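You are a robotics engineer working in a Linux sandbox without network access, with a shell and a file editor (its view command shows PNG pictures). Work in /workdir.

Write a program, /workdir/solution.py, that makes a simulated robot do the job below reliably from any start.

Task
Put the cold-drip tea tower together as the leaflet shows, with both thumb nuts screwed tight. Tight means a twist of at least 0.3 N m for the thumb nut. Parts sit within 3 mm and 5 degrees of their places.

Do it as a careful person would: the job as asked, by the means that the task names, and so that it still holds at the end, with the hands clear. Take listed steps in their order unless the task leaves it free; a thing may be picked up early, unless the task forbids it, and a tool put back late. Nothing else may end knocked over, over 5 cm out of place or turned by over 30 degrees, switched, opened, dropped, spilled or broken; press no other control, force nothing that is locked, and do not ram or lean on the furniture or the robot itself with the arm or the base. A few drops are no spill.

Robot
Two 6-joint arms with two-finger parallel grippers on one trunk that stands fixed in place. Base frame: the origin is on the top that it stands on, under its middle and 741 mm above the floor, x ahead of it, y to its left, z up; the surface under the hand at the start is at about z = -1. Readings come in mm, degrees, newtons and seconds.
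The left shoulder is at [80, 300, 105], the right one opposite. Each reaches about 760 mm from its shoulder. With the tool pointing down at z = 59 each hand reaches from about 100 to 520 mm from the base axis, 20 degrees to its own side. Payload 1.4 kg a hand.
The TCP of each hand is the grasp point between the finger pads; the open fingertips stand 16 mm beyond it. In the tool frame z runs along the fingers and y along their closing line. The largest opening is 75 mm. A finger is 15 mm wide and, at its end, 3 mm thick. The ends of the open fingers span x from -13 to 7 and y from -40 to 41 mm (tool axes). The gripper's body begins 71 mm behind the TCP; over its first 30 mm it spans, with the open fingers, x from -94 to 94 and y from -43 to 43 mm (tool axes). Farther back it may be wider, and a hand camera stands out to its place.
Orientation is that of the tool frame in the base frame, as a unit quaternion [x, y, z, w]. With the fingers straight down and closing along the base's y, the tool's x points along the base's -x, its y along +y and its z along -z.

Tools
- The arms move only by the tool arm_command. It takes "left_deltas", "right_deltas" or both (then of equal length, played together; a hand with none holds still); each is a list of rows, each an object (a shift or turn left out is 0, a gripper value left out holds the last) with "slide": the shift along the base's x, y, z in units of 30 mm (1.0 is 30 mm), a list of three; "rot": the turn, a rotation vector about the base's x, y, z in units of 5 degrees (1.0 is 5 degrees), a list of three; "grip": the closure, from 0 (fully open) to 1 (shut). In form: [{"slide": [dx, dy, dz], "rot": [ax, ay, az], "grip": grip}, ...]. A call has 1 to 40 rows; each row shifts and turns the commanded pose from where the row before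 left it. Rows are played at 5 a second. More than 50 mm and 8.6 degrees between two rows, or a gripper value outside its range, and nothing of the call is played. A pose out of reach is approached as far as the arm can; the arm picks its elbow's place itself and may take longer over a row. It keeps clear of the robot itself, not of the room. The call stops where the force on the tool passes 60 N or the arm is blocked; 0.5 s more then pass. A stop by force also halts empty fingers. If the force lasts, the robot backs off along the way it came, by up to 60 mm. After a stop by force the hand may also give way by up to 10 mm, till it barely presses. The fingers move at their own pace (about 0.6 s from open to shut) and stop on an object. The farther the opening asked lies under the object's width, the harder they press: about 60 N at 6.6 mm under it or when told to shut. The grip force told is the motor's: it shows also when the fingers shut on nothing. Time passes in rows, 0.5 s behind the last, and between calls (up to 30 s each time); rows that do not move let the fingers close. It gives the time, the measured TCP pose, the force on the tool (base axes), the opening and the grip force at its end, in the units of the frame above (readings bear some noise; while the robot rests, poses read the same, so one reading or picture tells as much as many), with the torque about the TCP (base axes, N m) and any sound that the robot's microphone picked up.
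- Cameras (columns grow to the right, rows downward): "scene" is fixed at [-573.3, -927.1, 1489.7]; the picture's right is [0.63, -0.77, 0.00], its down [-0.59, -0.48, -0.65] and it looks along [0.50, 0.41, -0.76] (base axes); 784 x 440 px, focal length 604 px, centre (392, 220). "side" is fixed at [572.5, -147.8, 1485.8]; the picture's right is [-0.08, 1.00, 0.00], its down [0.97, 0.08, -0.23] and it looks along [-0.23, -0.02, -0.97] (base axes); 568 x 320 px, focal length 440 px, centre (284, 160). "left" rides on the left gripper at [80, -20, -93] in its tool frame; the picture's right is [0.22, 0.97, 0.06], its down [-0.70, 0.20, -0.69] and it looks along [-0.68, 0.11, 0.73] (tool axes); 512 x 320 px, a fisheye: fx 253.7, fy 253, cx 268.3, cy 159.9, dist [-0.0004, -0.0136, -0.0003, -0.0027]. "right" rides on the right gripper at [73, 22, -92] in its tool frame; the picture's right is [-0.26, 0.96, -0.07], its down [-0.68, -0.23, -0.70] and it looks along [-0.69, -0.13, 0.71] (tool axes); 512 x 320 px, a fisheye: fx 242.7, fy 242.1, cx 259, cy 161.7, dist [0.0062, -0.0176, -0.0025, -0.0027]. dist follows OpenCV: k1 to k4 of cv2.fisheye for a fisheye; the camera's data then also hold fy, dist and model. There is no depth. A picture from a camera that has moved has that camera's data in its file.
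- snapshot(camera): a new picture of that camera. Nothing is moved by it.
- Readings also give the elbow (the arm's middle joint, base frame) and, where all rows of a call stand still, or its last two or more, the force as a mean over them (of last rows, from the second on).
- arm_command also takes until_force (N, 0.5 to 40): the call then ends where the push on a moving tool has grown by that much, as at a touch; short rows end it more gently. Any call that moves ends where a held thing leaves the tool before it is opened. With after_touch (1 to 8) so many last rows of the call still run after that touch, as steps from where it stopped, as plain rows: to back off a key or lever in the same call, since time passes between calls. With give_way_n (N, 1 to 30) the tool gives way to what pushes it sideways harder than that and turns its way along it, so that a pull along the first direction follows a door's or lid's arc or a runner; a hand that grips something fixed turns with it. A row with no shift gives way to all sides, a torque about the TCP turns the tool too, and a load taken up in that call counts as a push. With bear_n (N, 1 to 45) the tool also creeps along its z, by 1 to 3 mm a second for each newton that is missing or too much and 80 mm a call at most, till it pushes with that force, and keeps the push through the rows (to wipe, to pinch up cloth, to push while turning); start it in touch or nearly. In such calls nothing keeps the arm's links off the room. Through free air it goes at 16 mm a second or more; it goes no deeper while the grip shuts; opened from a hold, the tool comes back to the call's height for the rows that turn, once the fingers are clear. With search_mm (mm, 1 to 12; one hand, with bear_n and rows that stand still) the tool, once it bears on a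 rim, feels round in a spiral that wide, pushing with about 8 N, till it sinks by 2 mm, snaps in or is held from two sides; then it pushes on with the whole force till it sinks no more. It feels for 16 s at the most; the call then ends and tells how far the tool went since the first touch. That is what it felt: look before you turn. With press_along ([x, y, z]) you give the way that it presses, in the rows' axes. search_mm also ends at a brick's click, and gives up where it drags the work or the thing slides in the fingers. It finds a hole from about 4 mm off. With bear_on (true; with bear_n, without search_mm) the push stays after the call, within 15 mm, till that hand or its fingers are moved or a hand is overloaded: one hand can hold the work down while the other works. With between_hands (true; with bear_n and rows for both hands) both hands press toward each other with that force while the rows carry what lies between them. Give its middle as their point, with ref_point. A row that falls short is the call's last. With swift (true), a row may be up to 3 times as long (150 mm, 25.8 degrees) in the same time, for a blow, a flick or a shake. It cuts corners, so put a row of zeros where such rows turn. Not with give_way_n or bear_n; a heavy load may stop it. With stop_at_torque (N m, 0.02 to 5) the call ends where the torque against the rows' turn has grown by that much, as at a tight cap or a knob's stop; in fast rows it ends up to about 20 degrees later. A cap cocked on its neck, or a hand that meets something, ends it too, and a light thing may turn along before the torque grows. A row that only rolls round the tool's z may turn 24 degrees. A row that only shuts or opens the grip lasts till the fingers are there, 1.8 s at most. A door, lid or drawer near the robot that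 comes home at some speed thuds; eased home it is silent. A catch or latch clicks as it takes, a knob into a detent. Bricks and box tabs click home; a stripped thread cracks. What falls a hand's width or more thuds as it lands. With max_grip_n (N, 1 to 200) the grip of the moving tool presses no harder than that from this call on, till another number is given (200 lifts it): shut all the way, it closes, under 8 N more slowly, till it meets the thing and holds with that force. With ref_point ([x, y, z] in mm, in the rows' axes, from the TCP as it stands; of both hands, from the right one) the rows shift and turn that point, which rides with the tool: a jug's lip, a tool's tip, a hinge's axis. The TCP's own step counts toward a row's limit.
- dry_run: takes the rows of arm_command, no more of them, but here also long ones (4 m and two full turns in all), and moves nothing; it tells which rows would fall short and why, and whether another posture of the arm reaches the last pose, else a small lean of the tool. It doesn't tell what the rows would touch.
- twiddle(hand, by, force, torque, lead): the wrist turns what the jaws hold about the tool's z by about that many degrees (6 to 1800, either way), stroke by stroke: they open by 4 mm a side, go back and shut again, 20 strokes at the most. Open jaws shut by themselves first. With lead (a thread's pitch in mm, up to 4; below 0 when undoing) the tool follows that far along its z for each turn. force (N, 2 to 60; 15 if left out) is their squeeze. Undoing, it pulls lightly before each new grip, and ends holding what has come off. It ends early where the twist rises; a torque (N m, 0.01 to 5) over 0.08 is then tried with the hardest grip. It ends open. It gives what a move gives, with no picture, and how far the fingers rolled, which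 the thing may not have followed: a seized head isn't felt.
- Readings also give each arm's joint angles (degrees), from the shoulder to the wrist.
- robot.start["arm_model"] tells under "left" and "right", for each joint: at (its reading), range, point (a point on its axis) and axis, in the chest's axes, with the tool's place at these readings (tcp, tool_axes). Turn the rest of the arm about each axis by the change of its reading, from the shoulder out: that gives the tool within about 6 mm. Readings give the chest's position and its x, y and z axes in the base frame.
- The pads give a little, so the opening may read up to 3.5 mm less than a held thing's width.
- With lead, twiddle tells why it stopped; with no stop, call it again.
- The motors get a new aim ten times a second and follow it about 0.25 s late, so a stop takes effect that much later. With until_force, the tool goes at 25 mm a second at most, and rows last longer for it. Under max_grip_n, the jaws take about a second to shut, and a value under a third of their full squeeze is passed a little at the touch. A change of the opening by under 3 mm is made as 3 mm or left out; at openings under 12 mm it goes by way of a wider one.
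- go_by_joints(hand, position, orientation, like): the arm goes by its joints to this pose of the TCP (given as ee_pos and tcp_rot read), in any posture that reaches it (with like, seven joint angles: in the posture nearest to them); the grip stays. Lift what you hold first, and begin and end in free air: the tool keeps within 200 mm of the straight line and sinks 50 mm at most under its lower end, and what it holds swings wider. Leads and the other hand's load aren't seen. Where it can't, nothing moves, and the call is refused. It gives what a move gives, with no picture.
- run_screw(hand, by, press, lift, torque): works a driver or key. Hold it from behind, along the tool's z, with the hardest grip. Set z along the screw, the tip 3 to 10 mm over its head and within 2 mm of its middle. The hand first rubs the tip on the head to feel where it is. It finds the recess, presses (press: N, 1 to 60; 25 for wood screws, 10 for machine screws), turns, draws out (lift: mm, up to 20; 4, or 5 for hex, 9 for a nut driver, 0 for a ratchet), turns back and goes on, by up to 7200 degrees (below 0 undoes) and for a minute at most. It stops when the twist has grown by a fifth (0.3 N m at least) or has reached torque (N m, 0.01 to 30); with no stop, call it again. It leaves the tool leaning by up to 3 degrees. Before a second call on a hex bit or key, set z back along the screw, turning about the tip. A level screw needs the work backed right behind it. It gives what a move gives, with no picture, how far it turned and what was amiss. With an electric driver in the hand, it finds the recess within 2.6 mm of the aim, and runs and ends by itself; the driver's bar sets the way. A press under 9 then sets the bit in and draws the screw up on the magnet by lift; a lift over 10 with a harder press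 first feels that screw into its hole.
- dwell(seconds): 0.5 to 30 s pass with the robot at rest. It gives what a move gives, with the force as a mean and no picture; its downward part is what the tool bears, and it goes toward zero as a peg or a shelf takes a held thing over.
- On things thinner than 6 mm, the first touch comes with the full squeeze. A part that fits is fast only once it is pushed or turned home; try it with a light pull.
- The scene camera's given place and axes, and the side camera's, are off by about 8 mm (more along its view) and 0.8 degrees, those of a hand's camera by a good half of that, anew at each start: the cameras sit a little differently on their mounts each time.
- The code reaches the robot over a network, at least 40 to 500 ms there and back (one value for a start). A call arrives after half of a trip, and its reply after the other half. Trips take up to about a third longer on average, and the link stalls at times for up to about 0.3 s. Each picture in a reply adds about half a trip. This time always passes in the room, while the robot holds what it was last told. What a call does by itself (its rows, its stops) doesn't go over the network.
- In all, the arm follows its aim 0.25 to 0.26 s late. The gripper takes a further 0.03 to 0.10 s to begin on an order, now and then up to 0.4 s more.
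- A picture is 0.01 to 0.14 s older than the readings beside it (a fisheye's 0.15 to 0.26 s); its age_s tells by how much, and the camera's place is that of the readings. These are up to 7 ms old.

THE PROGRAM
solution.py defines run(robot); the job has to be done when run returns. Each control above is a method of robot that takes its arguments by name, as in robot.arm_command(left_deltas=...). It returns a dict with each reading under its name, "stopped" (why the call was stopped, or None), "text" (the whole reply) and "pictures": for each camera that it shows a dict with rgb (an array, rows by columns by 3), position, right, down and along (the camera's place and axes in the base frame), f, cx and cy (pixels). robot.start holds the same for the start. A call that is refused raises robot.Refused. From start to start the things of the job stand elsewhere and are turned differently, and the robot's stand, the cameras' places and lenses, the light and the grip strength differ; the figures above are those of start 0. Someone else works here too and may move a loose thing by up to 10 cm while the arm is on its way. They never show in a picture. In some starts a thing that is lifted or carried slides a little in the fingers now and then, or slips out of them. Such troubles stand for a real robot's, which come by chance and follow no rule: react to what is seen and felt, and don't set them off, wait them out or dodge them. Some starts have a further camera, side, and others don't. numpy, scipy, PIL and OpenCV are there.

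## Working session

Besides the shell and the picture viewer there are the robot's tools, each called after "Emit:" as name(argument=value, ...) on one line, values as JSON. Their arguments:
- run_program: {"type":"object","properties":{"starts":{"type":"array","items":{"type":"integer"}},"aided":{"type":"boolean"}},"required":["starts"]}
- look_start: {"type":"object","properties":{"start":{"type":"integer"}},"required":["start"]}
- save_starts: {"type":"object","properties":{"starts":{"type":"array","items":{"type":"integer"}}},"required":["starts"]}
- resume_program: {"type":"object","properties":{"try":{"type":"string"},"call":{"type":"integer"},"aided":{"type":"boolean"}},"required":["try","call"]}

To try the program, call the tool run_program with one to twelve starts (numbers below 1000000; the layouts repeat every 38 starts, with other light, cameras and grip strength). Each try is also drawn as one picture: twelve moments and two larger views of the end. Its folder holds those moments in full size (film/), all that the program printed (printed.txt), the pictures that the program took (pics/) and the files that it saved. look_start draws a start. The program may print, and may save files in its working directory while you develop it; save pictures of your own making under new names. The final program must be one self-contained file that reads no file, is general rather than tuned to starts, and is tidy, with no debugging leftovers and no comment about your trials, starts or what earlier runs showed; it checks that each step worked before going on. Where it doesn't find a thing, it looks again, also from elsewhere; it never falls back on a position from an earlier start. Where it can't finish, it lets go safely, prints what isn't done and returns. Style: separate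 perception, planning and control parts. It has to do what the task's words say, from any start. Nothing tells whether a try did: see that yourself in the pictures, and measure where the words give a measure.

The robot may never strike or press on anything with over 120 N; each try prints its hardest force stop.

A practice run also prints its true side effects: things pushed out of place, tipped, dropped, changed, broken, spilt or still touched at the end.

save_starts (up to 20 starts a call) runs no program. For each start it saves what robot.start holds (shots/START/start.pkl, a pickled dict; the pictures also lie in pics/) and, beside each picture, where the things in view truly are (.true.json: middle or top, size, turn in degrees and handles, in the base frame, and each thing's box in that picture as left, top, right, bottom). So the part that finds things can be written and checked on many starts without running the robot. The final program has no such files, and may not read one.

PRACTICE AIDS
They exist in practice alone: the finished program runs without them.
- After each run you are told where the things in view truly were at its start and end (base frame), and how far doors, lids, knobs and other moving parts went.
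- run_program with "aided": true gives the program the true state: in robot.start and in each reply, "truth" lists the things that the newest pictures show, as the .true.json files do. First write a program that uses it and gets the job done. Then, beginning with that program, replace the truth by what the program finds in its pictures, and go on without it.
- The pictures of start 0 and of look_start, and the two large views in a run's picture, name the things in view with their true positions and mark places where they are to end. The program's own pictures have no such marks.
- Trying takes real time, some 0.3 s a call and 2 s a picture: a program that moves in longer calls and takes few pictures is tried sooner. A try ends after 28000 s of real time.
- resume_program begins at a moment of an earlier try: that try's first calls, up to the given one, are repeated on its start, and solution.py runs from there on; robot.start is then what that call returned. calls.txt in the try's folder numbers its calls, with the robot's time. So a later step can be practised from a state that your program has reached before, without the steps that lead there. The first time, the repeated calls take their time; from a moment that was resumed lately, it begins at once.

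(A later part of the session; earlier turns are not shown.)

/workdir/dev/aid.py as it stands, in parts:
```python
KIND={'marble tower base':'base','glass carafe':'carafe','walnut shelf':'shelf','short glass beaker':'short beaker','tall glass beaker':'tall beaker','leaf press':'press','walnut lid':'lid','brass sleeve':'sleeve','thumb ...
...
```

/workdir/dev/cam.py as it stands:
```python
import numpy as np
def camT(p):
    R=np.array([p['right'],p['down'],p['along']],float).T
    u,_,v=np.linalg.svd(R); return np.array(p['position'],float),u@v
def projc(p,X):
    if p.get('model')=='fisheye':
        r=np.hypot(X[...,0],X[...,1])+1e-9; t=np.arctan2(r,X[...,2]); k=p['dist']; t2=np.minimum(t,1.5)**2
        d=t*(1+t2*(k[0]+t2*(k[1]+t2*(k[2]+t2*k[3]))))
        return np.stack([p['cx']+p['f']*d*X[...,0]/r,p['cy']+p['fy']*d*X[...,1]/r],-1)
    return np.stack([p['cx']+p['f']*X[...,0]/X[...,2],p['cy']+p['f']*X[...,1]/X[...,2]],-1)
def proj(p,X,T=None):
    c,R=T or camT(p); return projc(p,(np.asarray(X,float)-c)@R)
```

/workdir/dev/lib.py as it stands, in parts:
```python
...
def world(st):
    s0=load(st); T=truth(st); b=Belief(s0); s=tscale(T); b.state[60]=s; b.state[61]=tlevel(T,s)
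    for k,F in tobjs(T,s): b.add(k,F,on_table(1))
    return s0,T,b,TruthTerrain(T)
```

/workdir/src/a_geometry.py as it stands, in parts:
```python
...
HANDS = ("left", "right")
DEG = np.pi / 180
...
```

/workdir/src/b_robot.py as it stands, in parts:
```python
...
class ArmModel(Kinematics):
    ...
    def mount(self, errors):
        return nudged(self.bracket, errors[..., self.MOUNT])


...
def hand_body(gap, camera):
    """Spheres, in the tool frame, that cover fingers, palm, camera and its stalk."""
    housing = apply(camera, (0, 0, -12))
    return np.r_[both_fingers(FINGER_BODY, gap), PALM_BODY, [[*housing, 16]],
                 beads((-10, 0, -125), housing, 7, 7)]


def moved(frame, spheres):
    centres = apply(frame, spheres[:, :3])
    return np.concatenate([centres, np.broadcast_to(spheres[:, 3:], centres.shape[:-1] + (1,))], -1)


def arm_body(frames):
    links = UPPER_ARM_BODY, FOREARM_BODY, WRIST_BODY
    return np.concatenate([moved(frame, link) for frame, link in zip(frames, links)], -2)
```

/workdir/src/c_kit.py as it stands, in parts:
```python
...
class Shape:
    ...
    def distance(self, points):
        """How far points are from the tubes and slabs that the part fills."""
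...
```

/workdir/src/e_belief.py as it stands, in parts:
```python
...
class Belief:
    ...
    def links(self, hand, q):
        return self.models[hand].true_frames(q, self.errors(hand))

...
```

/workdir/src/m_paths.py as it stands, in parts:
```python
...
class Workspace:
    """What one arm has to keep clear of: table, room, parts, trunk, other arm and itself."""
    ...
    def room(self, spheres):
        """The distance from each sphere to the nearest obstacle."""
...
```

```bash
cd /workdir && cat src/s_control.py src/t_job.py
```

```text
# =============================================================================
# Control: moving the arms and taking pictures
# =============================================================================

class Blocked(Trouble):
    """An arm met something on its way."""


class Arm:
    """Moves one arm to true poses, making up for the lag of its soft joints."""

    LAG = np.array([0.2, 0.08, 0.03, 0.17, 0.25, 0.2]) * DEG
    MOST_ROWS = 40

    def __init__(self, robot, belief, hand):
        self.robot, self.belief, self.hand, self.model = robot, belief, hand, belief.models[hand]
        self.reply, self.command = robot.start, self.model.rest
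        self.read_joints, self.slack, self.lag = self.model.rest_joints, 0.0, np.zeros(6)

    @property
    def joints(self):
        return self.read_joints + self.slack * np.eye(6)[0]

    @property
    def tool(self):
        return self.belief.tool(self.hand, self.joints)

    @property
    def gap(self):
        return self.reply[self.hand + "_finger_gap"]

    def note(self, tool, passed=()):
        """Takes in a pose as read; the first joint, which bears no weight, trails within its play."""
        q = self.model.solve(tool)[0]
        for change in np.diff([self.read_joints[0], *passed, q[0]]):
            self.slack = np.clip(self.slack - change, -ArmModel.PLAY[0], ArmModel.PLAY[0])
        self.belief.arm_moved(self.hand, joint_distance(q, self.read_joints))
        self.read_joints = q

    def send(self, rows, passed=(), **options):
        """Plays rows and tells whether all of them ran."""
        self.reply = self.robot.arm_command(**{self.hand + "_deltas": rows}, **options)
        self.note(read_pose(self.reply, self.hand), passed)
        if self.reply["stopped"] or "out of reach" in self.reply["text"]:
            self.command, self.lag = read_pose(self.reply, self.hand), np.zeros(6)
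            return False
        return True

    def play(self, joints, **options):
        """Passes through postures, one a row, and tells whether it got to the last."""
        bias = self.model.solve(self.command)[0] - self.joints - self.lag
        bias, before, aims = np.clip(bias, -1.5 * DEG, 1.5 * DEG), self.joints, []
        for q in joints:
            self.lag = np.clip(self.lag + 0.7 * (q - before), -self.LAG, self.LAG)
            bias, before = bias * np.exp(-joint_distance(q, before) / 60), q
            aims.append(q + self.lag + bias)
        for first in range(0, len(aims), self.MOST_ROWS):
            rows = []
            for aim in self.model.tool(aims[first:first + self.MOST_ROWS]):
                step, self.command = step_between(self.command, aim), aim
                rows.append({"slide": (step[:3] / 30).tolist(), "rot": (step[3:] / (5 * DEG)).tolist()})
            if not self.send(rows, joints[first:first + self.MOST_ROWS - 1, 0], **options):
                return False
        return True

    def follow(self, path, pace):
        """Goes along a joint path, easing in and out at its corners."""
        joints = []
        for a, b in zip(path, path[1:]):
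            for count in itertools.count(1 + int(joint_distance(a, b) / pace / 1.5)):
                time_share = np.linspace(0, 1, count + 1)
                line = a + np.outer(time_share - 0.08 * np.sin(2 * np.pi * time_share), b - a)
                tools = self.model.tool(line)
                steps = np.array([step_between(*pair) for pair in zip(tools, tools[1:])])
                if norm(steps[:, :3]).max() < pace and norm(steps[:, 3:]).max() < 7.5 * DEG:
                    break
            joints += list(line[1:])
        if not self.play(np.array(joints)):
            raise Blocked(f"the {self.hand} arm was stopped on its way: {self.reply['stopped']}")

    def glide(self, goal, pace=5.0, **options):
        """Moves the tool in a straight line and tells whether it got there."""
        start = self.tool
        step = step_between(start, goal)
        count = 1 + int(max(norm(step[:3]), 100 * norm(step[3:])) / pace)
        return self.trace(nudged(start, np.outer(np.arange(1, count + 1) / count, step)), **options)

    def trace(self, tools, **options):
        joints, room = self.belief.joints_for(self.hand, tools)
        if room.min() < -2 * DEG:
            raise Trouble(f"a move is out of the {self.hand} arm's reach")
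        return self.play(joints, **options)

    def settle(self, goal, tolerance, point=PAD, tries=4):
        """Corrects the pose until a point of the tool reads within a tolerance of its goal."""
        for _ in range(tries):
            if norm(apply(self.tool, point) - apply(goal, point)) < tolerance:
                break
            self.glide(nudged(self.tool, 0.75 * step_between(self.tool, goal)))

    def open_to(self, gap):
        self.send([{"grip": float(np.clip(1 - gap / 75, 0, 1))}])

    def shut(self, squeeze):
        self.send([{"grip": 1.0}], max_grip_n=squeeze)


class Rig:
    """Both arms and their cameras, with all that is known about the scene."""

    SETTLING_TIME = 0.4

    def __init__(self, robot):
        self.robot, self.belief = robot, Belief(robot.start)
        self.tracker, self.terrain = Tracker(self.belief), None
        self.arms = {hand: Arm(robot, self.belief, hand) for hand in HANDS}
        self.finger_looks = dict.fromkeys(HANDS, 4)

    @property
    def joints(self):
        return {hand: arm.joints for hand, arm in self.arms.items()}

    def frame(self, part):
        return self.belief.frame(part, self.joints)

    def workspace(self, hand):
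        return Workspace(self.belief, self.terrain, hand, self.joints)

    def go(self, hand, goal):
        """Takes an arm, with what it holds, to a posture."""
        arm, load = self.arms[hand], None
        if joint_distance(arm.joints, goal) < 12:
            return
        for part in self.belief.parts:
            if part.carrier == hand:
                load = moved(self.belief.local(part), part.shape.body * self.belief.scale)
        path = self.workspace(hand).path(arm.joints, goal, arm.gap, load)
        if path is None:
            raise Trouble(f"no clear way for the {hand} arm")
        arm.follow(path, 45 if load is None else 32)

    def reach(self, hand, tool):
        q, room = self.belief.joints_for(hand, tool)
        if room < -1 * DEG:
            raise Trouble(f"a pose is out of the {hand} arm's reach")
        self.go(hand, q)

    def look(self, hand, unsure=()):
        """Takes a picture and brings the belief up to date with it."""
        time.sleep(self.SETTLING_TIME)
        arm, shot = self.arms[hand], self.robot.snapshot(camera=hand)["pictures"][hand]
        arm.note(camera_pose(shot) @ inverse(arm.model.bracket))
        view = View(hand, shot, self.joints, {name: each.gap for name, each in self.arms.items()})
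        if self.finger_looks[hand]:
            self.tracker.fit(view, [FINGERS])
            self.finger_looks[hand] -= int(view.match(FINGERS).seen)
        self.tracker.update(view, unsure)
        return view


# =============================================================================
# The job
# =============================================================================

GRASPED = np.array([0.8, 0.5, 0.8, 0.7 * DEG, 2 * DEG, 0.7 * DEG])
CREPT = np.array([0.2, 0.05, 0.2, 0.1 * DEG, 0.4 * DEG, 0.1 * DEG])
SEATED = np.array([0.8, 0.8, 1.5, 1 * DEG, 1 * DEG, 0.5 * DEG])


class Job:
    def __init__(self, rig):
        self.rig, self.belief = rig, rig.belief

    @property
    def base(self):
        return self.belief.of_kind("base")[0]

    def seat(self, step):
        return self.rig.frame(self.base) @ pose(np.array([step.x, 0, step.z]) * self.belief.scale)

    def choose(self, step):
        parts = [part for part in self.belief.of_kind(step.kind) if part.carrier == TABLE]
        joints = {hand: parked(hand) for hand in HANDS}
        plans = [(plan_transfer(Workspace(self.belief, self.rig.terrain, hand, joints), part, self.seat(step),
                                (step.entry - step.z) * self.belief.scale), part)
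                 for hand in HANDS for part in parts]
        plan, part = min(plans, key=lambda entry: entry[0].cost)
        if not np.isfinite(plan.cost):
            raise Trouble("no plan")
        return plan, part

    def pick(self, part, plan):
        rig, belief, hand = self.rig, self.belief, plan.hand
        arm, held = rig.arms[hand], inverse(rig.frame(part)) @ plan.grasp
        rig.go(other_hand(hand), parked(other_hand(hand)))
        arm.open_to(opening(part.kind, belief.scale, 20))
        rig.reach(hand, backed(plan.grasp, STAND_OFF))
        for distance in (25, 0):
            belief.loosen(part, on_table(1, 0.5 * DEG))
            if not rig.look(hand, [part]).match(part).seen:
                raise Trouble(f"the {part.kind} is not where it was")
            arm.glide(backed(rig.frame(part) @ held, distance), until_force=20)
        rig.look(hand)
        arm.settle(rig.frame(part) @ held, 0.8)
        arm.shut(HANDLES[part.kind].squeeze)
        frame = rig.frame(part)
        across = arm.tool[:3, 1]
        frame = shifted(frame, across * ((arm.tool - frame @ held)[:3, 3] @ across))
        belief.put(part, hand, frame, np.zeros(6), rig.joints)
        belief.loosen(part, GRASPED * (3 if part.kind == "shelf" else 1), PAD)
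        arm.glide(shifted(arm.tool, LIFT * EZ))
        rig.look(hand)

    def place(self, part, plan, step):
        rig, belief, hand = self.rig, self.belief, plan.hand
        arm, spin = rig.arms[hand], upright((0, 0, 0), np.pi * (plan.goal[:3, 0] @ self.seat(step)[:3, 0] < 0))
        drop = (step.entry - step.z) * belief.scale

        def tool_at(height):
            return tool_for(part, belief.local(part), shifted(self.seat(step) @ spin, height * EZ), plan.release[:3, :3])

        def misfit():
            points = np.outer([-ROD_X, ROD_X] if part.kind == "shelf" else [0], EX) * belief.scale
            return apply(inverse(self.seat(step) @ spin) @ rig.frame(part), points) - points

        rig.reach(hand, tool_at(drop + HOVER))
        for attempt in range(6):
            belief.loosen(part, CREPT, PAD)
            rig.look(hand)
            if attempt and norm(misfit()[:, :2]).max() < step.tolerance:
                break
            arm.glide(tool_at(drop + 3), 2)
            arm.settle(tool_at(drop + 3), step.tolerance, belief.local(part)[:3, 3])
        for height in [h for h in np.arange(drop - 8, 3, -40)] + [-1]:
            arm.glide(tool_at(height), 2 if height > drop - 20 else 4, until_force=20)
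            belief.loosen(part, CREPT, PAD)
            rig.look(hand)
        arm.open_to(opening(part.kind, belief.scale, 14))
        belief.put(part, self.base, self.seat(step) @ spin, SEATED)
        belief.loosen(self.base, on_table(0.3, 0.2 * DEG))
        self.leave(hand)
        rig.look(hand, [part])

    def leave(self, hand):
        arm, space = self.rig.arms[hand], self.rig.workspace(hand)
        tools = np.array([[shifted(arm.tool, share * way) for share in (0.4, 1)] for way in ways_out(arm.tool)])
        q, room = self.belief.joints_for(hand, tools)
        margins = space.margins(q.reshape(-1, 6), arm.gap).min(1).reshape(room.shape)
        arm.glide(tools[np.argmax(np.minimum(margins, 15).sum(1) - 100 * (room.min(1) < 0)), 1])
```

```bash
cd /workdir && for f in lib aid h3 e3 e4 e5 e6 pr p2 p3; do echo "#### $f"; cat dev/$f.py; done; ls runs
```

```text
#### lib
import os; os.environ['OPENBLAS_NUM_THREADS']='1'
import glob as _g
for _f in sorted(_g.glob('/workdir/src/*.py'))+['/workdir/dev/aid.py']: exec(compile(open(_f).read(),_f,'exec'))
import pickle,json,glob,os,sys,time
from common import load,truth
from cam import camT,proj,projc
from mont import mont
np.set_printoptions(precision=2,suppress=True,linewidth=200)
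rpose=read_pose
def getlog(run): return pickle.load(open(f'/workdir/runs/{run}/log.pkl','rb'))
def recview(L,n):
    o=L[n][2]; d=o['rec']; b=Belief(L[0][2])
    for k,c,l in d['parts']: b.add(k,pose(),np.zeros(6))
    for p,(k,c,l) in zip(b.parts,d['parts']): p.carrier=c if isinstance(c,str) else b.parts[c]; p.local=l
    b.state=d['state'].copy(); b.covariance*=0
    return b,View(d['hand'],o['pictures'][d['hand']],d['joints'],d['gaps'])
def profile(b,v,part,R,z0,z1,k=12):
    F,s=v.poses(b,[part])[part]; eye=inverse(F)[:3,3]; side=unit(np.cross(EZ,eye))
    x,z=np.meshgrid(np.arange(-R,R,1/k),np.arange(z1,z0,-1/k)); P=x[...,None]*side+z[...,None]*EZ
    u=v.lens.project(apply(F,P.reshape(-1,3)*s)).reshape(x.shape+(2,)).astype(np.float32)
    im=cv2.remap(np.clip(255*(v.picture.rgb[...,::-1]/255.)**.7,0,255).astype(np.uint8),u,None,cv2.INTER_CUBIC)
    pts=part.shape.outline(eye/s)[0]; n=unit(eye*[1,1,0]); e=eye/s; t=(-e@n)/((pts-e)@n); q=e+t[:,None]*(pts-e)
    for p in q: cv2.circle(im,(int((p@side+R)*k),int((z1-p[2])*k)),1,(255,0,255),-1)
    for zz in range(int(np.ceil(z0/5)*5),int(z1),5): cv2.line(im,(0,int((z1-zz)*k)),(8,int((z1-zz)*k)),(0,255,255)); cv2.putText(im,str(zz),(10,int((z1-zz)*k)+4),0,.35,(0,255,255))
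    return im
def world(st):
    s0=load(st); T=truth(st); b=Belief(s0); s=tscale(T); b.state[60]=s; b.state[61]=tlevel(T,s)
    for k,F in tobjs(T,s): b.add(k,F,on_table(1))
    return s0,T,b,TruthTerrain(T)
#### aid
KIND={'marble tower base':'base','glass carafe':'carafe','walnut shelf':'shelf','short glass beaker':'short beaker','tall glass beaker':'tall beaker','leaf press':'press','walnut lid':'lid','brass sleeve':'sleeve','thumb nut':'nut','peg board':'board'}
def tscale(T):
    a=b=0
    for t in T:
        if t['name']=='marble tower base': a+=sum(t['size']);b+=568
        if t['name']=='walnut shelf': a+=sum(t['size']);b+=270
    return a/b
def tlevel(T,s): return np.mean([t['centre'][2]-SHAPES[KIND[t['name']]].height*s/2 for t in T if t['name'] in KIND and 'sleeve' not in t['name']])
def tobjs(T,s):
    z=tlevel(T,s)
    return [(KIND[t['name']],upright((*t['centre'][:2],z+10*s*('sleeve' in t['name'])),(t['yaw']+90*('peg' in t['name']))*DEG)) for t in T if t['name'] in KIND]
def overlay(view,belief,sc=2,label=''):
    im=cv2.resize(np.clip(255*(view.picture.rgb[...,::-1]/255.)**.7,0,255).astype(np.uint8),None,fx=sc,fy=sc,interpolation=cv2.INTER_CUBIC)
    E={**(view.edges(belief,belief.parts) if belief.parts else {}),**view.edges(belief,[FINGERS])}
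    for th,t in traces_of(view,belief,E).items():
        m=view.match(th); u=np.round((t.pixels[view.lens.shows(t.pixels)]+.5)*sc-.5).astype(int); col=(255,0,255) if m.seen else (0,0,255) if th!=FINGERS else (255,255,0); im[u[:,1],u[:,0]]=col
        if m.length and len(u): cv2.putText(im,'%d'%(100*m.share),(int(u[:,0].max())+2,int(u[:,1].mean())),0,.4,(0,255,255))
    cv2.putText(im,label,(4,im.shape[0]-8),0,.6,(0,255,255))
    return im
class TruthTerrain:
    def __init__(s,T): s.b=[(inverse(upright(t['centre'],t['yaw']*DEG)),np.array(t['size'])/2) for t in T if t['name'] not in KIND]+[(pose((-900,0,0)),np.array([100,2000,2000]))]
    def distance(s,p):
        best=np.full(len(p),999.)
        for B,h in s.b:
            o=np.abs(apply(B,p))-h; best=np.minimum(best,corner_distance(corner_distance(o[:,0],o[:,1]),o[:,2]))
        return best
#### h3


import pickle,os,traceback
np.set_printoptions(precision=1,suppress=True,linewidth=200,floatmode='fixed')
NOTES=[]
def say(*a): NOTES.append(' '.join(str(x) for x in a))
class Spy:
    def __init__(s,r): s.r=r; s.start=r.start; s.Refused=r.Refused; s.log=[('start',{},r.start)]; s.last=r.start; s.truth=r.start.get('truth',[])
    def __getattr__(s,name):
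        def f(**k):
            o=getattr(s.r,name)(**k); s.log.append((name,k,o)); s.truth=o.get('truth',s.truth)
            if 'time' in o: s.last=o
            if o.get('stopped') or 'out of reach' in o['text'] or 'sound' in o['text'] or 'heard' in o['text']: say('  !!',len(s.log)-1,name,o.get('stopped'),[l for l in o['text'].split('\n') if not l.startswith(('left','right','chest','time'))])
            return o
        return f
def tcmp(rig,part):
    F=rig.frame(part); c=apply(F,(0,0,part.shape.height*rig.belief.scale/2)); T=[t for t in rig.robot.truth if KIND.get(t['name'])==part.kind]
    if not T: return ''
    t=min(T,key=lambda t:norm(np.array(t['centre'])-c)); return 'err%s%s'%(c-t['centre'],' tilt%s'%t['tilt'] if t.get('tilt') else '')
_look=Rig.look
def look(s,hand,*a,**k):
    v=_look(s,hand,*a,**k); n=len(s.robot.log)-1; b=s.belief; os.makedirs('ov',exist_ok=True)
    cv2.imwrite('ov/%04d.jpg'%n,overlay(v,b,label='%d %s'%(n,hand)),[1,92])
    txt=''; B=b.of_kind('base'); s.robot.log[-1][2]['rec']=dict(hand=hand,joints=v.joints,gaps=v.gaps,state=b.state.copy(),parts=[(p.kind,p.carrier if isinstance(p.carrier,str) else b.parts.index(p.carrier),p.local) for p in b.parts])
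    for p in b.parts:
        if p.carrier in HANDS or (a and p in a[0]):
            R=inverse(s.frame(B[0]))@s.frame(p) if B else pose(); m=v.match(p)
            txt+=' | %s %d%%/%d in base %s lean %.1f %s'%(p.kind,100*m.share,m.length,R[:3,3]/b.scale,lean_of(R)/DEG,tcmp(s,p))
    if B and v.match(B[0]).length: txt+=' | base %d%% %s'%(100*v.match(B[0]).share,tcmp(s,B[0]))
    say('  look',n,hand[0],'t%.0f gap%.1f'%(s.robot.last['time'],s.arms[hand].gap),np.array(s.arms[hand].reply[hand+'_wrist_force']),txt)
    return v
Rig.look=look
_send=Arm.send
def send(s,*a,**k):
    c=s.command; r=_send(s,*a,**k); s.reply['cmd']=c; s.reply['lag']=s.lag; return r
Arm.send=send
def checkpoint(rig,tag):
    r=rig.robot; b=rig.belief
    d=dict(n=len(r.log)-1,state=b.state,cov=b.covariance,models={h:m.__dict__ for h,m in b.models.items()},parts=[(p.kind,p.carrier if isinstance(p.carrier,str) else b.parts.index(p.carrier),p.local) for p in b.parts],
           arms={h:{k:getattr(a,k) for k in('command','read_joints','slack','lag')} for h,a in rig.arms.items()},terrain=rig.terrain.__dict__,tclass=type(rig.terrain).__name__)
    pickle.dump(d,open('ck_%s.pkl'%tag,'wb')); say('CHECKPOINT',tag,d['n'])
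def restore(rig,d):
    b=rig.belief
    for k,c,l in d['parts']: b.add(k,pose(),np.zeros(6))
    for p,(k,c,l) in zip(b.parts,d['parts']): p.carrier=c if isinstance(c,str) else b.parts[c]; p.local=l
    b.state,b.covariance=d['state'],d['cov']; rig.finger_looks=dict.fromkeys(HANDS,0)
    for h in HANDS: b.models[h].__dict__.update(d['models'][h]); rig.arms[h].__dict__.update(d['arms'][h])
    c=globals()[d['tclass']]; rig.terrain=c.__new__(c); rig.terrain.__dict__.update(d['terrain'])
def resume(robot,run,tag):
    d=pickle.load(open('/workdir/runs/%s/ck_%s.pkl'%(run,tag),'rb')); L=pickle.load(open('/workdir/runs/%s/log.pkl'%run,'rb'))[:d['n']+1]
    robot.start=L[0][2]; robot.log=L; rig=Rig(robot); restore(rig,d)
    robot.last=[o for _,_,o in L if 'left_ee_pos' in o][-1]; robot.truth=[o.get('truth',[]) for _,_,o in L][-1]
    for h in HANDS: rig.arms[h].reply=robot.last
    return rig
def aided_start(rig):
    b=rig.belief; T=rig.robot.truth; s=tscale(T); rig.terrain=TruthTerrain(T); rng=np.random.default_rng(0)
    for k,F in tobjs(T,s): b.add(k,shifted(F,(0,0,b.level-tlevel(T,s))),on_table(3,2*DEG))
    for h in HANDS: rig.tracker.fit(View(h,rig.robot.start['pictures'][h],rig.joints,dict(left=75,right=75)),[FINGERS]); rig.go(h,parked(h))
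    for h in HANDS:
        sp=rig.workspace(h); Q=rng.uniform(np.array([-100,-50,30,-85,-70,-112])*DEG,np.array([100,112,160,85,70,112])*DEG,(30000,6)); Tl=b.tool(h,Q); C=Tl@b.mount(h)
        v=apply(inverse(C),(330,100 if h=='left' else -100,0)); m=(unit(v)@unit([0,-.27,1])>.95)&(C[:,2,3]>280)&(norm(v)<450)
        c=sp.strain(Tl[m],75); 
        for t in Tl[m][np.argsort(c)[:40:10]]: rig.reach(h,t); rig.look(h)
        rig.go(h,parked(h))
def refresh(rig):
    b=rig.belief; T=rig.robot.truth
    for t in T:
        if t['name'] in KIND and t['centre'][2]<60:
            ps=b.of_kind(KIND[t['name']]); d=[norm(rig.frame(p)[:2,3]-t['centre'][:2]) for p in ps]
            if min(d)>8:
                p=max([p for p in ps if p.carrier==TABLE],key=lambda p:min(norm(rig.frame(p)[:2,3]-u['centre'][:2]) for u in T if u['name']==t['name'])); say('moved',p.kind,d)
                b.put(p,TABLE,upright((*t['centre'][:2],rig.frame(p)[2,3]),t['yaw']*DEG),on_table(2,DEG))
def run(robot):
    spy=Spy(robot); t0=time.time()
    try: main(spy)
    except Exception: say(traceback.format_exc()); print(traceback.format_exc()[-600:])
    finally:
        pickle.dump(spy.log,open('log.pkl','wb')); say('real',time.time()-t0); open('notes.txt','w').write('\n'.join(NOTES)+'\n')
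#### e3
def main(robot):
    rig=Rig(robot); aided_start(rig); job=Job(rig)
    for i,step in enumerate(STEPS):
        checkpoint(rig,str(i))
        for k in range(3):
            refresh(rig); plan,part=job.choose(step); say(step.name,plan.hand,'tilt %.0f cost %.1f'%(-np.arcsin(plan.grasp[2,0])/DEG,plan.cost))
            try: job.pick(part,plan); break
            except Trouble as e: say(e)
        job.place(part,plan,step)
    for h in HANDS: rig.go(h,parked(h))
#### e4
def main(robot):
    rig=resume(robot,'009_start1','6'); job=Job(rig); b=rig.belief
    step=STEPS[6]; plan,part=job.choose(step); job.pick(part,plan); job.place(part,plan,step); checkpoint(rig,'7')
    step=STEPS[7]; plan,part=job.choose(step); say(step.name,plan.hand,'tilt %.0f cost %.1f'%(-np.arcsin(plan.grasp[2,0])/DEG,plan.cost)); job.pick(part,plan)
    hand=plan.hand; arm=rig.arms[hand]
    def tool_at(h): return tool_for(part,b.local(part),shifted(job.seat(step),h*EZ),plan.release[:3,:3])
    rig.reach(hand,tool_at(14))
    for attempt in range(6):
        b.loosen(part,CREPT,PAD); rig.look(hand)
        if attempt and norm((inverse(job.seat(step))@rig.frame(part))[:2,3])<.6: break
        arm.glide(tool_at(7),2); arm.settle(tool_at(7),.6,b.local(part)[:3,3])
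    checkpoint(rig,'nut')
    for h in (3,1,-1,-3,-5,-7,-9):
        arm.glide(tool_at(h),2); b.loosen(part,CREPT,PAD); rig.look(hand); say(h,[t for t in robot.truth if t['name']=='thumb nut'])
        if (inverse(job.seat(step))@rig.frame(part))[2,3]>h+3: break
    checkpoint(rig,'nut2')
#### e5
def tn(robot): 
    t=max([t for t in robot.truth if t['name']=='thumb nut'],key=lambda t:t['centre'][2]); bb=[t for t in robot.truth if 'base' in t['name']]
    return 'nut %s yaw %s tilt %s'%(t['centre'],t['yaw'],t['tilt'])+(' base %s %s'%(bb[0]['centre'],bb[0]['yaw']) if bb else '')
def main(robot):
    rig=resume(robot,'012_start1','t9'); job=Job(rig); b=rig.belief
    step=STEPS[7]; hand='left'; arm=rig.arms[hand]; part=[p for p in b.of_kind('nut') if p.carrier==job.base][0]
    F=rig.frame(part); sp=rig.workspace(hand); H=np.arange(-180,180,2.5)*DEG; tilt=45*DEG
    T=np.array([hold(apply(F,(0,0,4)),h,tilt) for h in H]); H=H[np.isfinite(sp.strain(T,40))&(b.joints_for(hand,T)[1]>2*DEG)][::-1]
    def tools(n): return np.array([hold(apply(rig.frame(part),(0,0,4)),h,tilt) for h in np.linspace(H[0],H[-1],n)])
    def rep(c): say('   ',np.array(arm.reply[hand+'_wrist_force']),100*np.array(arm.reply[hand+'_moment']),step_between(arm.tool,c)/[1,1,1,DEG,DEG,DEG],'%.1f'%(yaw_of(arm.tool)/DEG),tn(robot))
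    T=tools(39); rep(T[0])
    for dz in (-2,-2,-2,-2,-2,2,2,2,2,2):
        arm.send([dict(slide=[0,0,dz/30])]); rep(T[0])
    for c in np.array_split(T,8):
        arm.trace(c,bear_n=12,press_along=[0,0,-1],stop_at_torque=.6); arm.command=read_pose(arm.reply,hand); rep(c[-1]); say([l for l in arm.reply['text'].split('\n') if not l.startswith(('left','right','chest','time'))])
    arm.open_to(40); rep(c[-1]); b.loosen(part,np.array([0,0,1,0,0,0])); b.loosen(job.base,on_table(1,.5*DEG)); rig.look(hand,[part])
#### e6
def main(robot):
    rig=resume(robot,'012_start1','t9'); job=Job(rig); b=rig.belief; hand='right'; arm=rig.arms[hand]
    for tilt in (55,65,80):
        R=tool_rotation(0,tilt*DEG); T=pose((450,-330,0),R); T=shifted(T,(b.level+45-(T@b.mount(hand))[2,3])*EZ)
        rig.reach(hand,shifted(T,20*EZ)); rig.look(hand); arm.glide(T)
        for i in range(18):
            arm.send([dict(slide=[0,0,-2.5/30])]); C=arm.tool@b.mount(hand); sp=moved(arm.tool,hand_body(75,b.mount(hand)))
            say(tilt,'cmd %.1f cam %.1f nominal %.1f lowest sphere %.1f tcp %.1f'%(45-2.5*i-2.5,C[2,3]-b.level,(arm.tool@arm.model.bracket)[2,3]-b.level,(sp[:,2]-sp[:,3]).min()-b.level,arm.tool[2,3]-b.level),np.array(arm.reply[hand+'_wrist_force']))
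            if C[2,3]-b.level>45-2.5*i+5: break
        say(C[2,:3]*10); rig.look(hand)
        arm.glide(shifted(T,20*EZ))
    L=rig.arms['left']; L.open_to(45); job.leave('left'); rig.go('left',parked('left'))
    for i in (9,10):
        step=STEPS[i]; plan,part=job.choose(step); say(step.name,plan.hand,'tilt %.0f cost %.1f'%(-np.arcsin(plan.grasp[2,0])/DEG,plan.cost)); job.pick(part,plan); job.place(part,plan,step)
#### pr
from lib import *
L=getlog(sys.argv[1]); ims=[]; kind=sys.argv[2]; S=SHAPES[kind]; R=S.radius+8; k=int(260/R)
for n in map(int,sys.argv[3:]):
    b,v=recview(L,n); p=min(b.of_kind(kind),key=lambda p:norm(v.poses(b,[p])[p][0][:3,3])); ims.append(profile(b,v,p,R,-12,S.height+8,k))
mont(ims,3,labels=sys.argv[3:])
#### p2
from lib import *
import collections
S=collections.defaultdict(list)
for st in range(38):
    T=truth(st); s=tscale(T)
    for t in T:
        if t['name'] in KIND: S[t['name']].append(np.array(t['size'])/s)
for k,v in S.items(): print(k,np.mean(v,0),np.std(v,0))
def rng_(ok):
    t=np.round(TILTS[ok]/DEG).astype(int); return ' '.join('%d..%d'%(g[0],g[-1]) for g in np.split(t,np.flatnonzero(np.diff(t)>5)+1) if len(g)) or '-'
for st in map(int,sys.argv[1:]):
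    s0=load(st); T=truth(st); b=Belief(s0); s=tscale(T); b.state[60]=s; b.state[61]=tlevel(T,s)
    for k,F in tobjs(T,s): b.add(k,F,on_table(1))
    ter=TruthTerrain(T); J={h:parked(h) for h in HANDS}; base=b.of_kind('base')[0]; print(st,'s %.2f'%s,b.frame(base)[:2,3],round(yaw_of(b.frame(base))/DEG))
    for step in STEPS:
        ps=[p for p in b.of_kind(step.kind) if p.carrier==TABLE]
        if not ps: continue
        goal=b.frame(base)@pose(np.array([step.x,0,step.z])*s); drop=(step.entry-step.z)*s
        pl=[(plan_transfer(Workspace(b,ter,h,J),p,goal,drop),p) for h in HANDS for p in ps]; P,p=min(pl,key=lambda e:e[0].cost)
        if not np.isfinite(P.cost):
            tools,_,spins=holds(p.kind,s); line='   %s at %s'%(step.name,b.frame(p)[:2,3])
            for h in HANDS:
                sp=Workspace(b,ter,h,J); f=lambda c: rng_(np.isfinite(c).any(1).reshape(-1,len(TILTS)).any(0))
                line+=' | %s pick %s place %s'%(h,f(pick_strain(sp,p,b.frame(p)@spins@tools[:,None])),f(place_strain(sp,p,goal,drop,goal@spins@tools[:,None])))
            print(line)
        b.put(p,base,goal,np.zeros(6))
#### p3
from lib import *
def rising(tool,mount,foot):
    eye=(tool@mount)[:3,3]; axis=np.cross(unit((tool[:3,3]-foot)*[1,1,0]),EZ); tilt=np.arccos(-tool[2,2])
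    rise=np.linspace(0,350-eye[2],16)[1:]
    return np.array([shifted(swung(tool,eye,axis*max(45*DEG-tilt,0)*np.clip((h+eye[2]-265)/85,0,1)),h*EZ) for h in rise])
for st in range(38):
    s0,T,b,ter=world(st); J={h:b.models[h].rest_joints for h in HANDS}; line='%2d'%st
    for h in HANDS:
        t=b.tool(h,J[h]); R=rising(t,b.mount(h),b.models[h].foot); q,room=b.joints_for(h,R); sp=Workspace(b,ter,h,J); m=(sp.margins(np.r_[[J[h]],q],75)+sp.NEEDED)[:,:4].min(1)
        line+=' | %s tilt %2.0f room %3.0f clear %3.0f min %3.0f end %s'%(t[:3,3].round(),np.arccos(-t[2,2])/DEG,room.min()/DEG,m[0],m.min(),R[-1,:3,3].round())
    print(line)
002_start1
004_start0
005_start4
006_start0
006_start6
006_start9
007_start10
007_start21
007_start5
008_start10
008_start5
009_start1
009_start15
010_start1
011_start1
012_start1
013_start1
014_start1
015_start1
016_start1
```

View /workdir/start0/pics/000_scene.png

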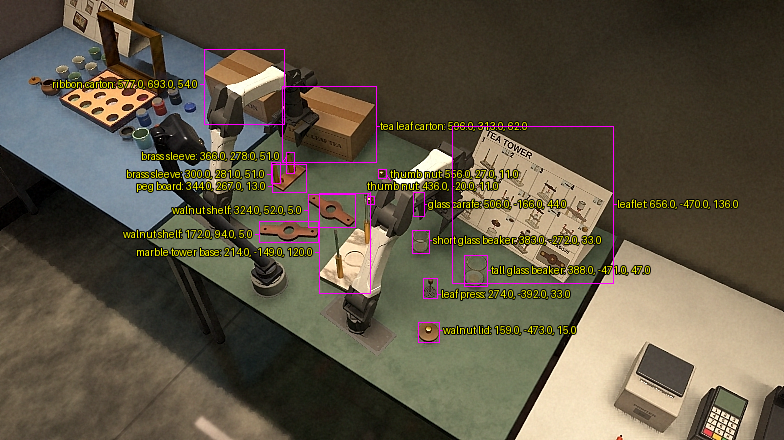

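```bash
cd /workdir/dev && cat > p4.py <<'E'
from lib import *
for st in range(38):
    s0,T,b,ter=world(st); J={h:b.models[h].rest_joints for h in HANDS}; line='%2d'%st
    for h in HANDS:
        sp=Workspace(b,ter,h,J); links=b.links(h,J[h]); S=np.r_[moved(links[-1],hand_body(75,b.mount(h))),arm_body(links)[2:]]
        r=sp.room(S); i=r.argmin(); line+=' | %s tilt %2.0f clear %3.0f sph %d %s ter %3.0f'%(links[-1][:3,3].round(),np.arccos(-links[-1][2,2])/DEG,r[i],i,S[i].round(),(ter.distance(S[:,:3])-S[:,3]).min())
    print(line)
print([(t['name'],t['centre'],t['size'],t['yaw']) for t in T if t['name'] not in KIND])
E
python p4.py; cat common.py mont.py t1.py
```

```text
 0 | [396. 297. 132.] tilt  0 clear  33 sph 24 [392. 258. 117.   2.] ter  57 | [ 399. -298.  131.] tilt  1 clear  24 sph 87 [ 502. -299.  298.   42.] ter  24
 1 | [399. 298. 132.] tilt  1 clear  41 sph 0 [394. 336. 117.   2.] ter  70 | [ 397. -298.  131.] tilt  0 clear  19 sph 87 [ 501. -298.  298.   42.] ter  19
 2 | [397. 297. 133.] tilt  0 clear  92 sph 47 [456. 246. 189.  14.] ter  92 | [ 232. -501.  131.] tilt  0 clear  68 sph 11 [ 251. -460.  135.    3.] ter 158
 3 | [158. 540. 132.] tilt  0 clear 118 sph 0 [154. 579. 117.   2.] ter 485 | [ 399. -298.  131.] tilt  1 clear   5 sph 87 [ 502. -299.  298.   42.] ter   5
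 4 | [399. 297. 132.] tilt  0 clear  30 sph 26 [402. 258. 117.   2.] ter  81 | [ 398. -298.  131.] tilt  0 clear  39 sph 87 [ 502. -298.  297.   42.] ter  39
 5 | [399. 297. 132.] tilt  0 clear  36 sph 24 [395. 258. 117.   2.] ter 102 | [ 398. -297.  131.] tilt  0 clear -26 sph 87 [ 501. -298.  298.   42.] ter -26
 6 | [398. 298. 133.] tilt  0 clear  63 sph 0 [393. 336. 117.   2.] ter  94 | [ 397. -298.  132.] tilt  0 clear  11 sph 87 [ 501. -298.  298.   42.] ter  11
 7 | [398. 298. 126.] tilt  0 clear  75 sph 47 [457. 247. 182.  14.] ter  75 | [ 399. -298.  131.] tilt  0 clear   0 sph 87 [ 502. -298.  298.   42.] ter   0
 8 | [398. 297. 131.] tilt  0 clear  37 sph 24 [393. 258. 117.   2.] ter 108 | [ 307. -298.  130.] tilt  0 clear  13 sph 21 [ 314. -247.  187.   14.] ter  50
 9 | [400. 297. 119.] tilt  1 clear  73 sph 32 [412. 257. 115.   2.] ter 133 | [ 399. -298.  131.] tilt  0 clear  -3 sph 87 [ 502. -298.  298.   42.] ter  -3
10 | [397. 298. 133.] tilt  0 clear  69 sph 23 [455. 350. 189.  14.] ter  69 | [ 398. -297.  131.] tilt  0 clear  42 sph 87 [ 502. -298.  298.   42.] ter  42
11 | [399. 297. 124.] tilt  1 clear   3 sph 65 [310. 283. 228.  16.] ter 116 | [ 400. -297.  131.] tilt  1 clear -28 sph 87 [ 502. -298.  298.   42.] ter -28
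12 | [398. 297. 132.] tilt  0 clear  91 sph 45 [407. 246. 188.  14.] ter 113 | [ 398. -297.  131.] tilt  0 clear  13 sph 87 [ 502. -298.  298.   42.] ter  13
13 | [398. 298. 134.] tilt  0 clear 118 sph 0 [394. 337. 119.   2.] ter 128 | [ 399. -297.  131.] tilt  1 clear   9 sph 87 [ 502. -298.  298.   42.] ter   9
14 | [398. 297. 132.] tilt  0 clear  27 sph 46 [431. 246. 188.  14.] ter 128 | [ 396. -298.  131.] tilt  0 clear -10 sph 87 [ 501. -299.  297.   42.] ter -10
15 | [397. 297. 133.] tilt  0 clear  84 sph 47 [455. 246. 189.  14.] ter  84 | [ 398. -297.  131.] tilt  0 clear -49 sph 60 [ 480. -336.  215.   15.] ter -49
16 | [399. 297. 133.] tilt  0 clear  39 sph 0 [394. 336. 118.   2.] ter  93 | [ 397. -298.  131.] tilt  0 clear   1 sph 87 [ 501. -299.  297.   42.] ter   1
17 | [398. 297. 133.] tilt  1 clear  79 sph 23 [456. 349. 189.  14.] ter  79 | [ 398. -297.  132.] tilt  0 clear  33 sph 25 [ 397. -336.  117.    2.] ter  36
18 | [397. 297. 132.] tilt  0 clear 112 sph 23 [455. 349. 188.  14.] ter 112 | [ 399. -298.  131.] tilt  1 clear  43 sph 87 [ 502. -298.  298.   42.] ter  43
19 | [399. 297. 126.] tilt  1 clear  58 sph 2 [402. 336. 110.   2.] ter 114 | [ 398. -297.  131.] tilt  1 clear -19 sph 60 [ 481. -336.  215.   15.] ter -19
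20 | [398. 300. 132.] tilt  0 clear  45 sph 74 [138. 300. 228.  36.] ter 136 | [ 399. -297.  131.] tilt  1 clear -17 sph 87 [ 502. -298.  298.   42.] ter -17
21 | [399. 297. 132.] tilt  0 clear  75 sph 23 [456. 349. 188.  14.] ter  75 | [ 398. -298.  131.] tilt  0 clear  27 sph 87 [ 501. -298.  298.   42.] ter  27
22 | [399. 297. 132.] tilt  1 clear  55 sph 2 [402. 336. 117.   2.] ter  74 | [ 398. -298.  131.] tilt  0 clear -15 sph 60 [ 481. -336.  215.   15.] ter -15
23 | [398. 297. 134.] tilt  0 clear  70 sph 23 [456. 349. 190.  14.] ter  70 | [ 398. -298.  131.] tilt  0 clear  34 sph 87 [ 502. -298.  298.   42.] ter  34
24 | [399. 297. 123.] tilt  1 clear  85 sph 60 [482. 260. 208.  15.] ter  85 | [ 397. -297.  131.] tilt  0 clear -25 sph 61 [ 480. -317.  215.   15.] ter -25
25 | [398. 298. 133.] tilt  0 clear  66 sph 0 [394. 336. 117.   2.] ter  83 | [ 397. -298.  131.] tilt  0 clear  -1 sph 60 [ 480. -336.  215.   15.] ter  -1
26 | [399. 297. 125.] tilt  1 clear 110 sph 0 [395. 336. 109.   2.] ter 128 | [ 397. -298.  131.] tilt  0 clear  27 sph 87 [ 501. -298.  297.   42.] ter  27
27 | [399. 297. 132.] tilt  0 clear  82 sph 35 [418. 257. 136.   3.] ter 110 | [ 399. -298.  131.] tilt  1 clear  27 sph 87 [ 502. -298.  298.   42.] ter  27
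28 | [400. 297. 121.] tilt  1 clear  21 sph 2 [402. 336. 106.   2.] ter  81 | [ 398. -297.  131.] tilt  0 clear  30 sph 26 [ 400. -336.  116.    2.] ter  48
29 | [397. 298. 133.] tilt  0 clear  44 sph 24 [392. 258. 118.   2.] ter  63 | [ 399. -298.  131.] tilt  1 clear -21 sph 87 [ 502. -298.  298.   42.] ter -21
30 | [399. 297. 123.] tilt  1 clear  63 sph 23 [456. 349. 179.  14.] ter  63 | [ 399. -297.  131.] tilt  1 clear -28 sph 87 [ 502. -298.  298.   42.] ter -28
31 | [399. 297. 131.] tilt  1 clear  79 sph 23 [456. 349. 187.  14.] ter  79 | [ 399. -297.  131.] tilt  1 clear  15 sph 87 [ 502. -299.  298.   42.] ter  15
32 | [399. 297. 132.] tilt  1 clear  46 sph 2 [402. 336. 117.   2.] ter 118 | [ 398. -298.  131.] tilt  0 clear  -1 sph 87 [ 502. -299.  298.   42.] ter  -1
33 | [399. 297. 124.] tilt  0 clear  85 sph 23 [456. 349. 180.  14.] ter  85 | [ 400. -297.  125.] tilt  1 clear   6 sph 87 [ 502. -298.  292.   42.] ter   6
34 | [399. 297. 123.] tilt  0 clear  61 sph 23 [456. 349. 179.  14.] ter  61 | [ 398. -298.  131.] tilt  0 clear -18 sph 64 [ 481. -261.  215.   15.] ter -18
35 | [399. 297. 113.] tilt  1 clear  85 sph 64 [481. 336. 198.  15.] ter  85 | [ 399. -297.  131.] tilt  1 clear  15 sph 87 [ 501. -298.  298.   42.] ter  15
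36 | [398. 297. 133.] tilt  0 clear 120 sph 0 [393. 336. 118.   2.] ter 137 | [ 399. -298.  131.] tilt  0 clear  15 sph 87 [ 502. -299.  298.   42.] ter  15
37 | [398. 297. 133.] tilt  0 clear  41 sph 26 [401. 258. 118.   2.] ter  70 | [ 399. -298.  131.] tilt  1 clear  45 sph 23 [ 456. -246.  188.   14.] ter  70
[('tea leaf carton', [627.0, 275.0, 55.0], [308.0, 215.0, 126.0], -78.0), ('leaflet', [718.0, -529.0, 129.0], [435.0, 200.0, 275.0], -87.0), ('ribbon carton', [594.0, 686.0, 46.0], [300.0, 201.0, 107.0], 92.0)]
import pickle, json, glob, os, numpy as np
def load(s):
    return pickle.load(open(f'/workdir/shots/{s}/start.pkl','rb'))
def truth(s):
    out=[]
    for f in sorted(glob.glob(f'/workdir/shots/{s}/pics/*.true.json')):
        for t in json.load(open(f))['things']:
            if not any(o['name']==t['name'] and o.get('centre')==t.get('centre') for o in out): out.append(t)
    return out
import sys,cv2,numpy as np
def mont(ims,cols,scale=1,out='/workdir/tmp/a.png',labels=None):
    h,w=ims[0].shape[:2]; W,H=int(w*scale),int(h*scale)
    t=[cv2.resize(im,(W,H),interpolation=cv2.INTER_CUBIC) for im in ims]
    if labels:
        for im,l in zip(t,labels): cv2.putText(im,str(l),(4,16),0,0.5,(0,255,255),1)
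    while len(t)%cols: t.append(np.zeros_like(t[0]))
    cv2.imwrite(out,np.vstack([np.hstack(t[i:i+cols]) for i in range(0,len(t),cols)]))
if __name__=='__main__':
    mont([cv2.imread(f) for f in sys.argv[3:]],int(sys.argv[1]),float(sys.argv[2]),labels=[f.split('/')[-1] for f in sys.argv[3:]])
from lib import *
BA=pickle.load(open('../tmp/ba.pkl','rb'))
for run in sys.argv[1:]:
    L=pickle.load(open(f'../runs/{run}/log.pkl','rb')); s0=L[0][2]; b=Belief(s0); s=tscale(s0['truth']); tr=Tracker(b); ref={v['i']:v['C'] for v in BA[run]}
    for k,F in tobjs(s0['truth'],s): b.add(k,shifted(F,(0,0,b.level-tlevel(s0['truth'],s))),on_table(3,2*DEG))
    last=s0; n={h:0 for h in HANDS}; ims=[]
    for i,(name,kw,o) in enumerate(L):
        if 'left_ee_pos' in o: last=o
        for h in HANDS:
          if h in o.get('pictures',{}):
            J={a:b.models[a].solve(read_pose(last,a))[0] for a in HANDS}; J[h]=b.models[h].solve(camera_pose(o['pictures'][h])@inverse(b.models[h].bracket))[0]
            t=time.time(); v=View(h,o['pictures'][h],J,{a:last[a+'_finger_gap'] for a in HANDS}); b.arm_moved(h,300)
            if n[h]<3: tr.fit(v,[FINGERS])
            n[h]+=1; C0=v.camera(b)
            if i: tr.update(v)
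            d=step_between(v.camera(b),ref[i]) if i in ref else np.zeros(6); d0=step_between(C0,v.camera(b))
            if n[h]<6 or n[h]%5==0: print(i,h[0],'%.2fs s%.3f/%.3f z%.1f/%.1f'%(time.time()-t,b.scale,s,b.level,tlevel(s0['truth'],s)),'upd %.1f %.2f'%(norm(d0[:3]),norm(d0[3:])/DEG),'err',d[:3].round(1),'%.2f'%(norm(d[3:])/DEG),' '.join('%s%d'%(getattr(k,'kind','F')[:3],100*m.share) for k,m in v.matches.items()))
```

```bash
cd /workdir/dev && python mont.py 2 1.0 ../shots/15/pics/000_scene.png ../shots/24/pics/000_scene.png ../shots/19/pics/000_scene.png ../shots/37/pics/000_scene.png
```

```text
(no output)
```

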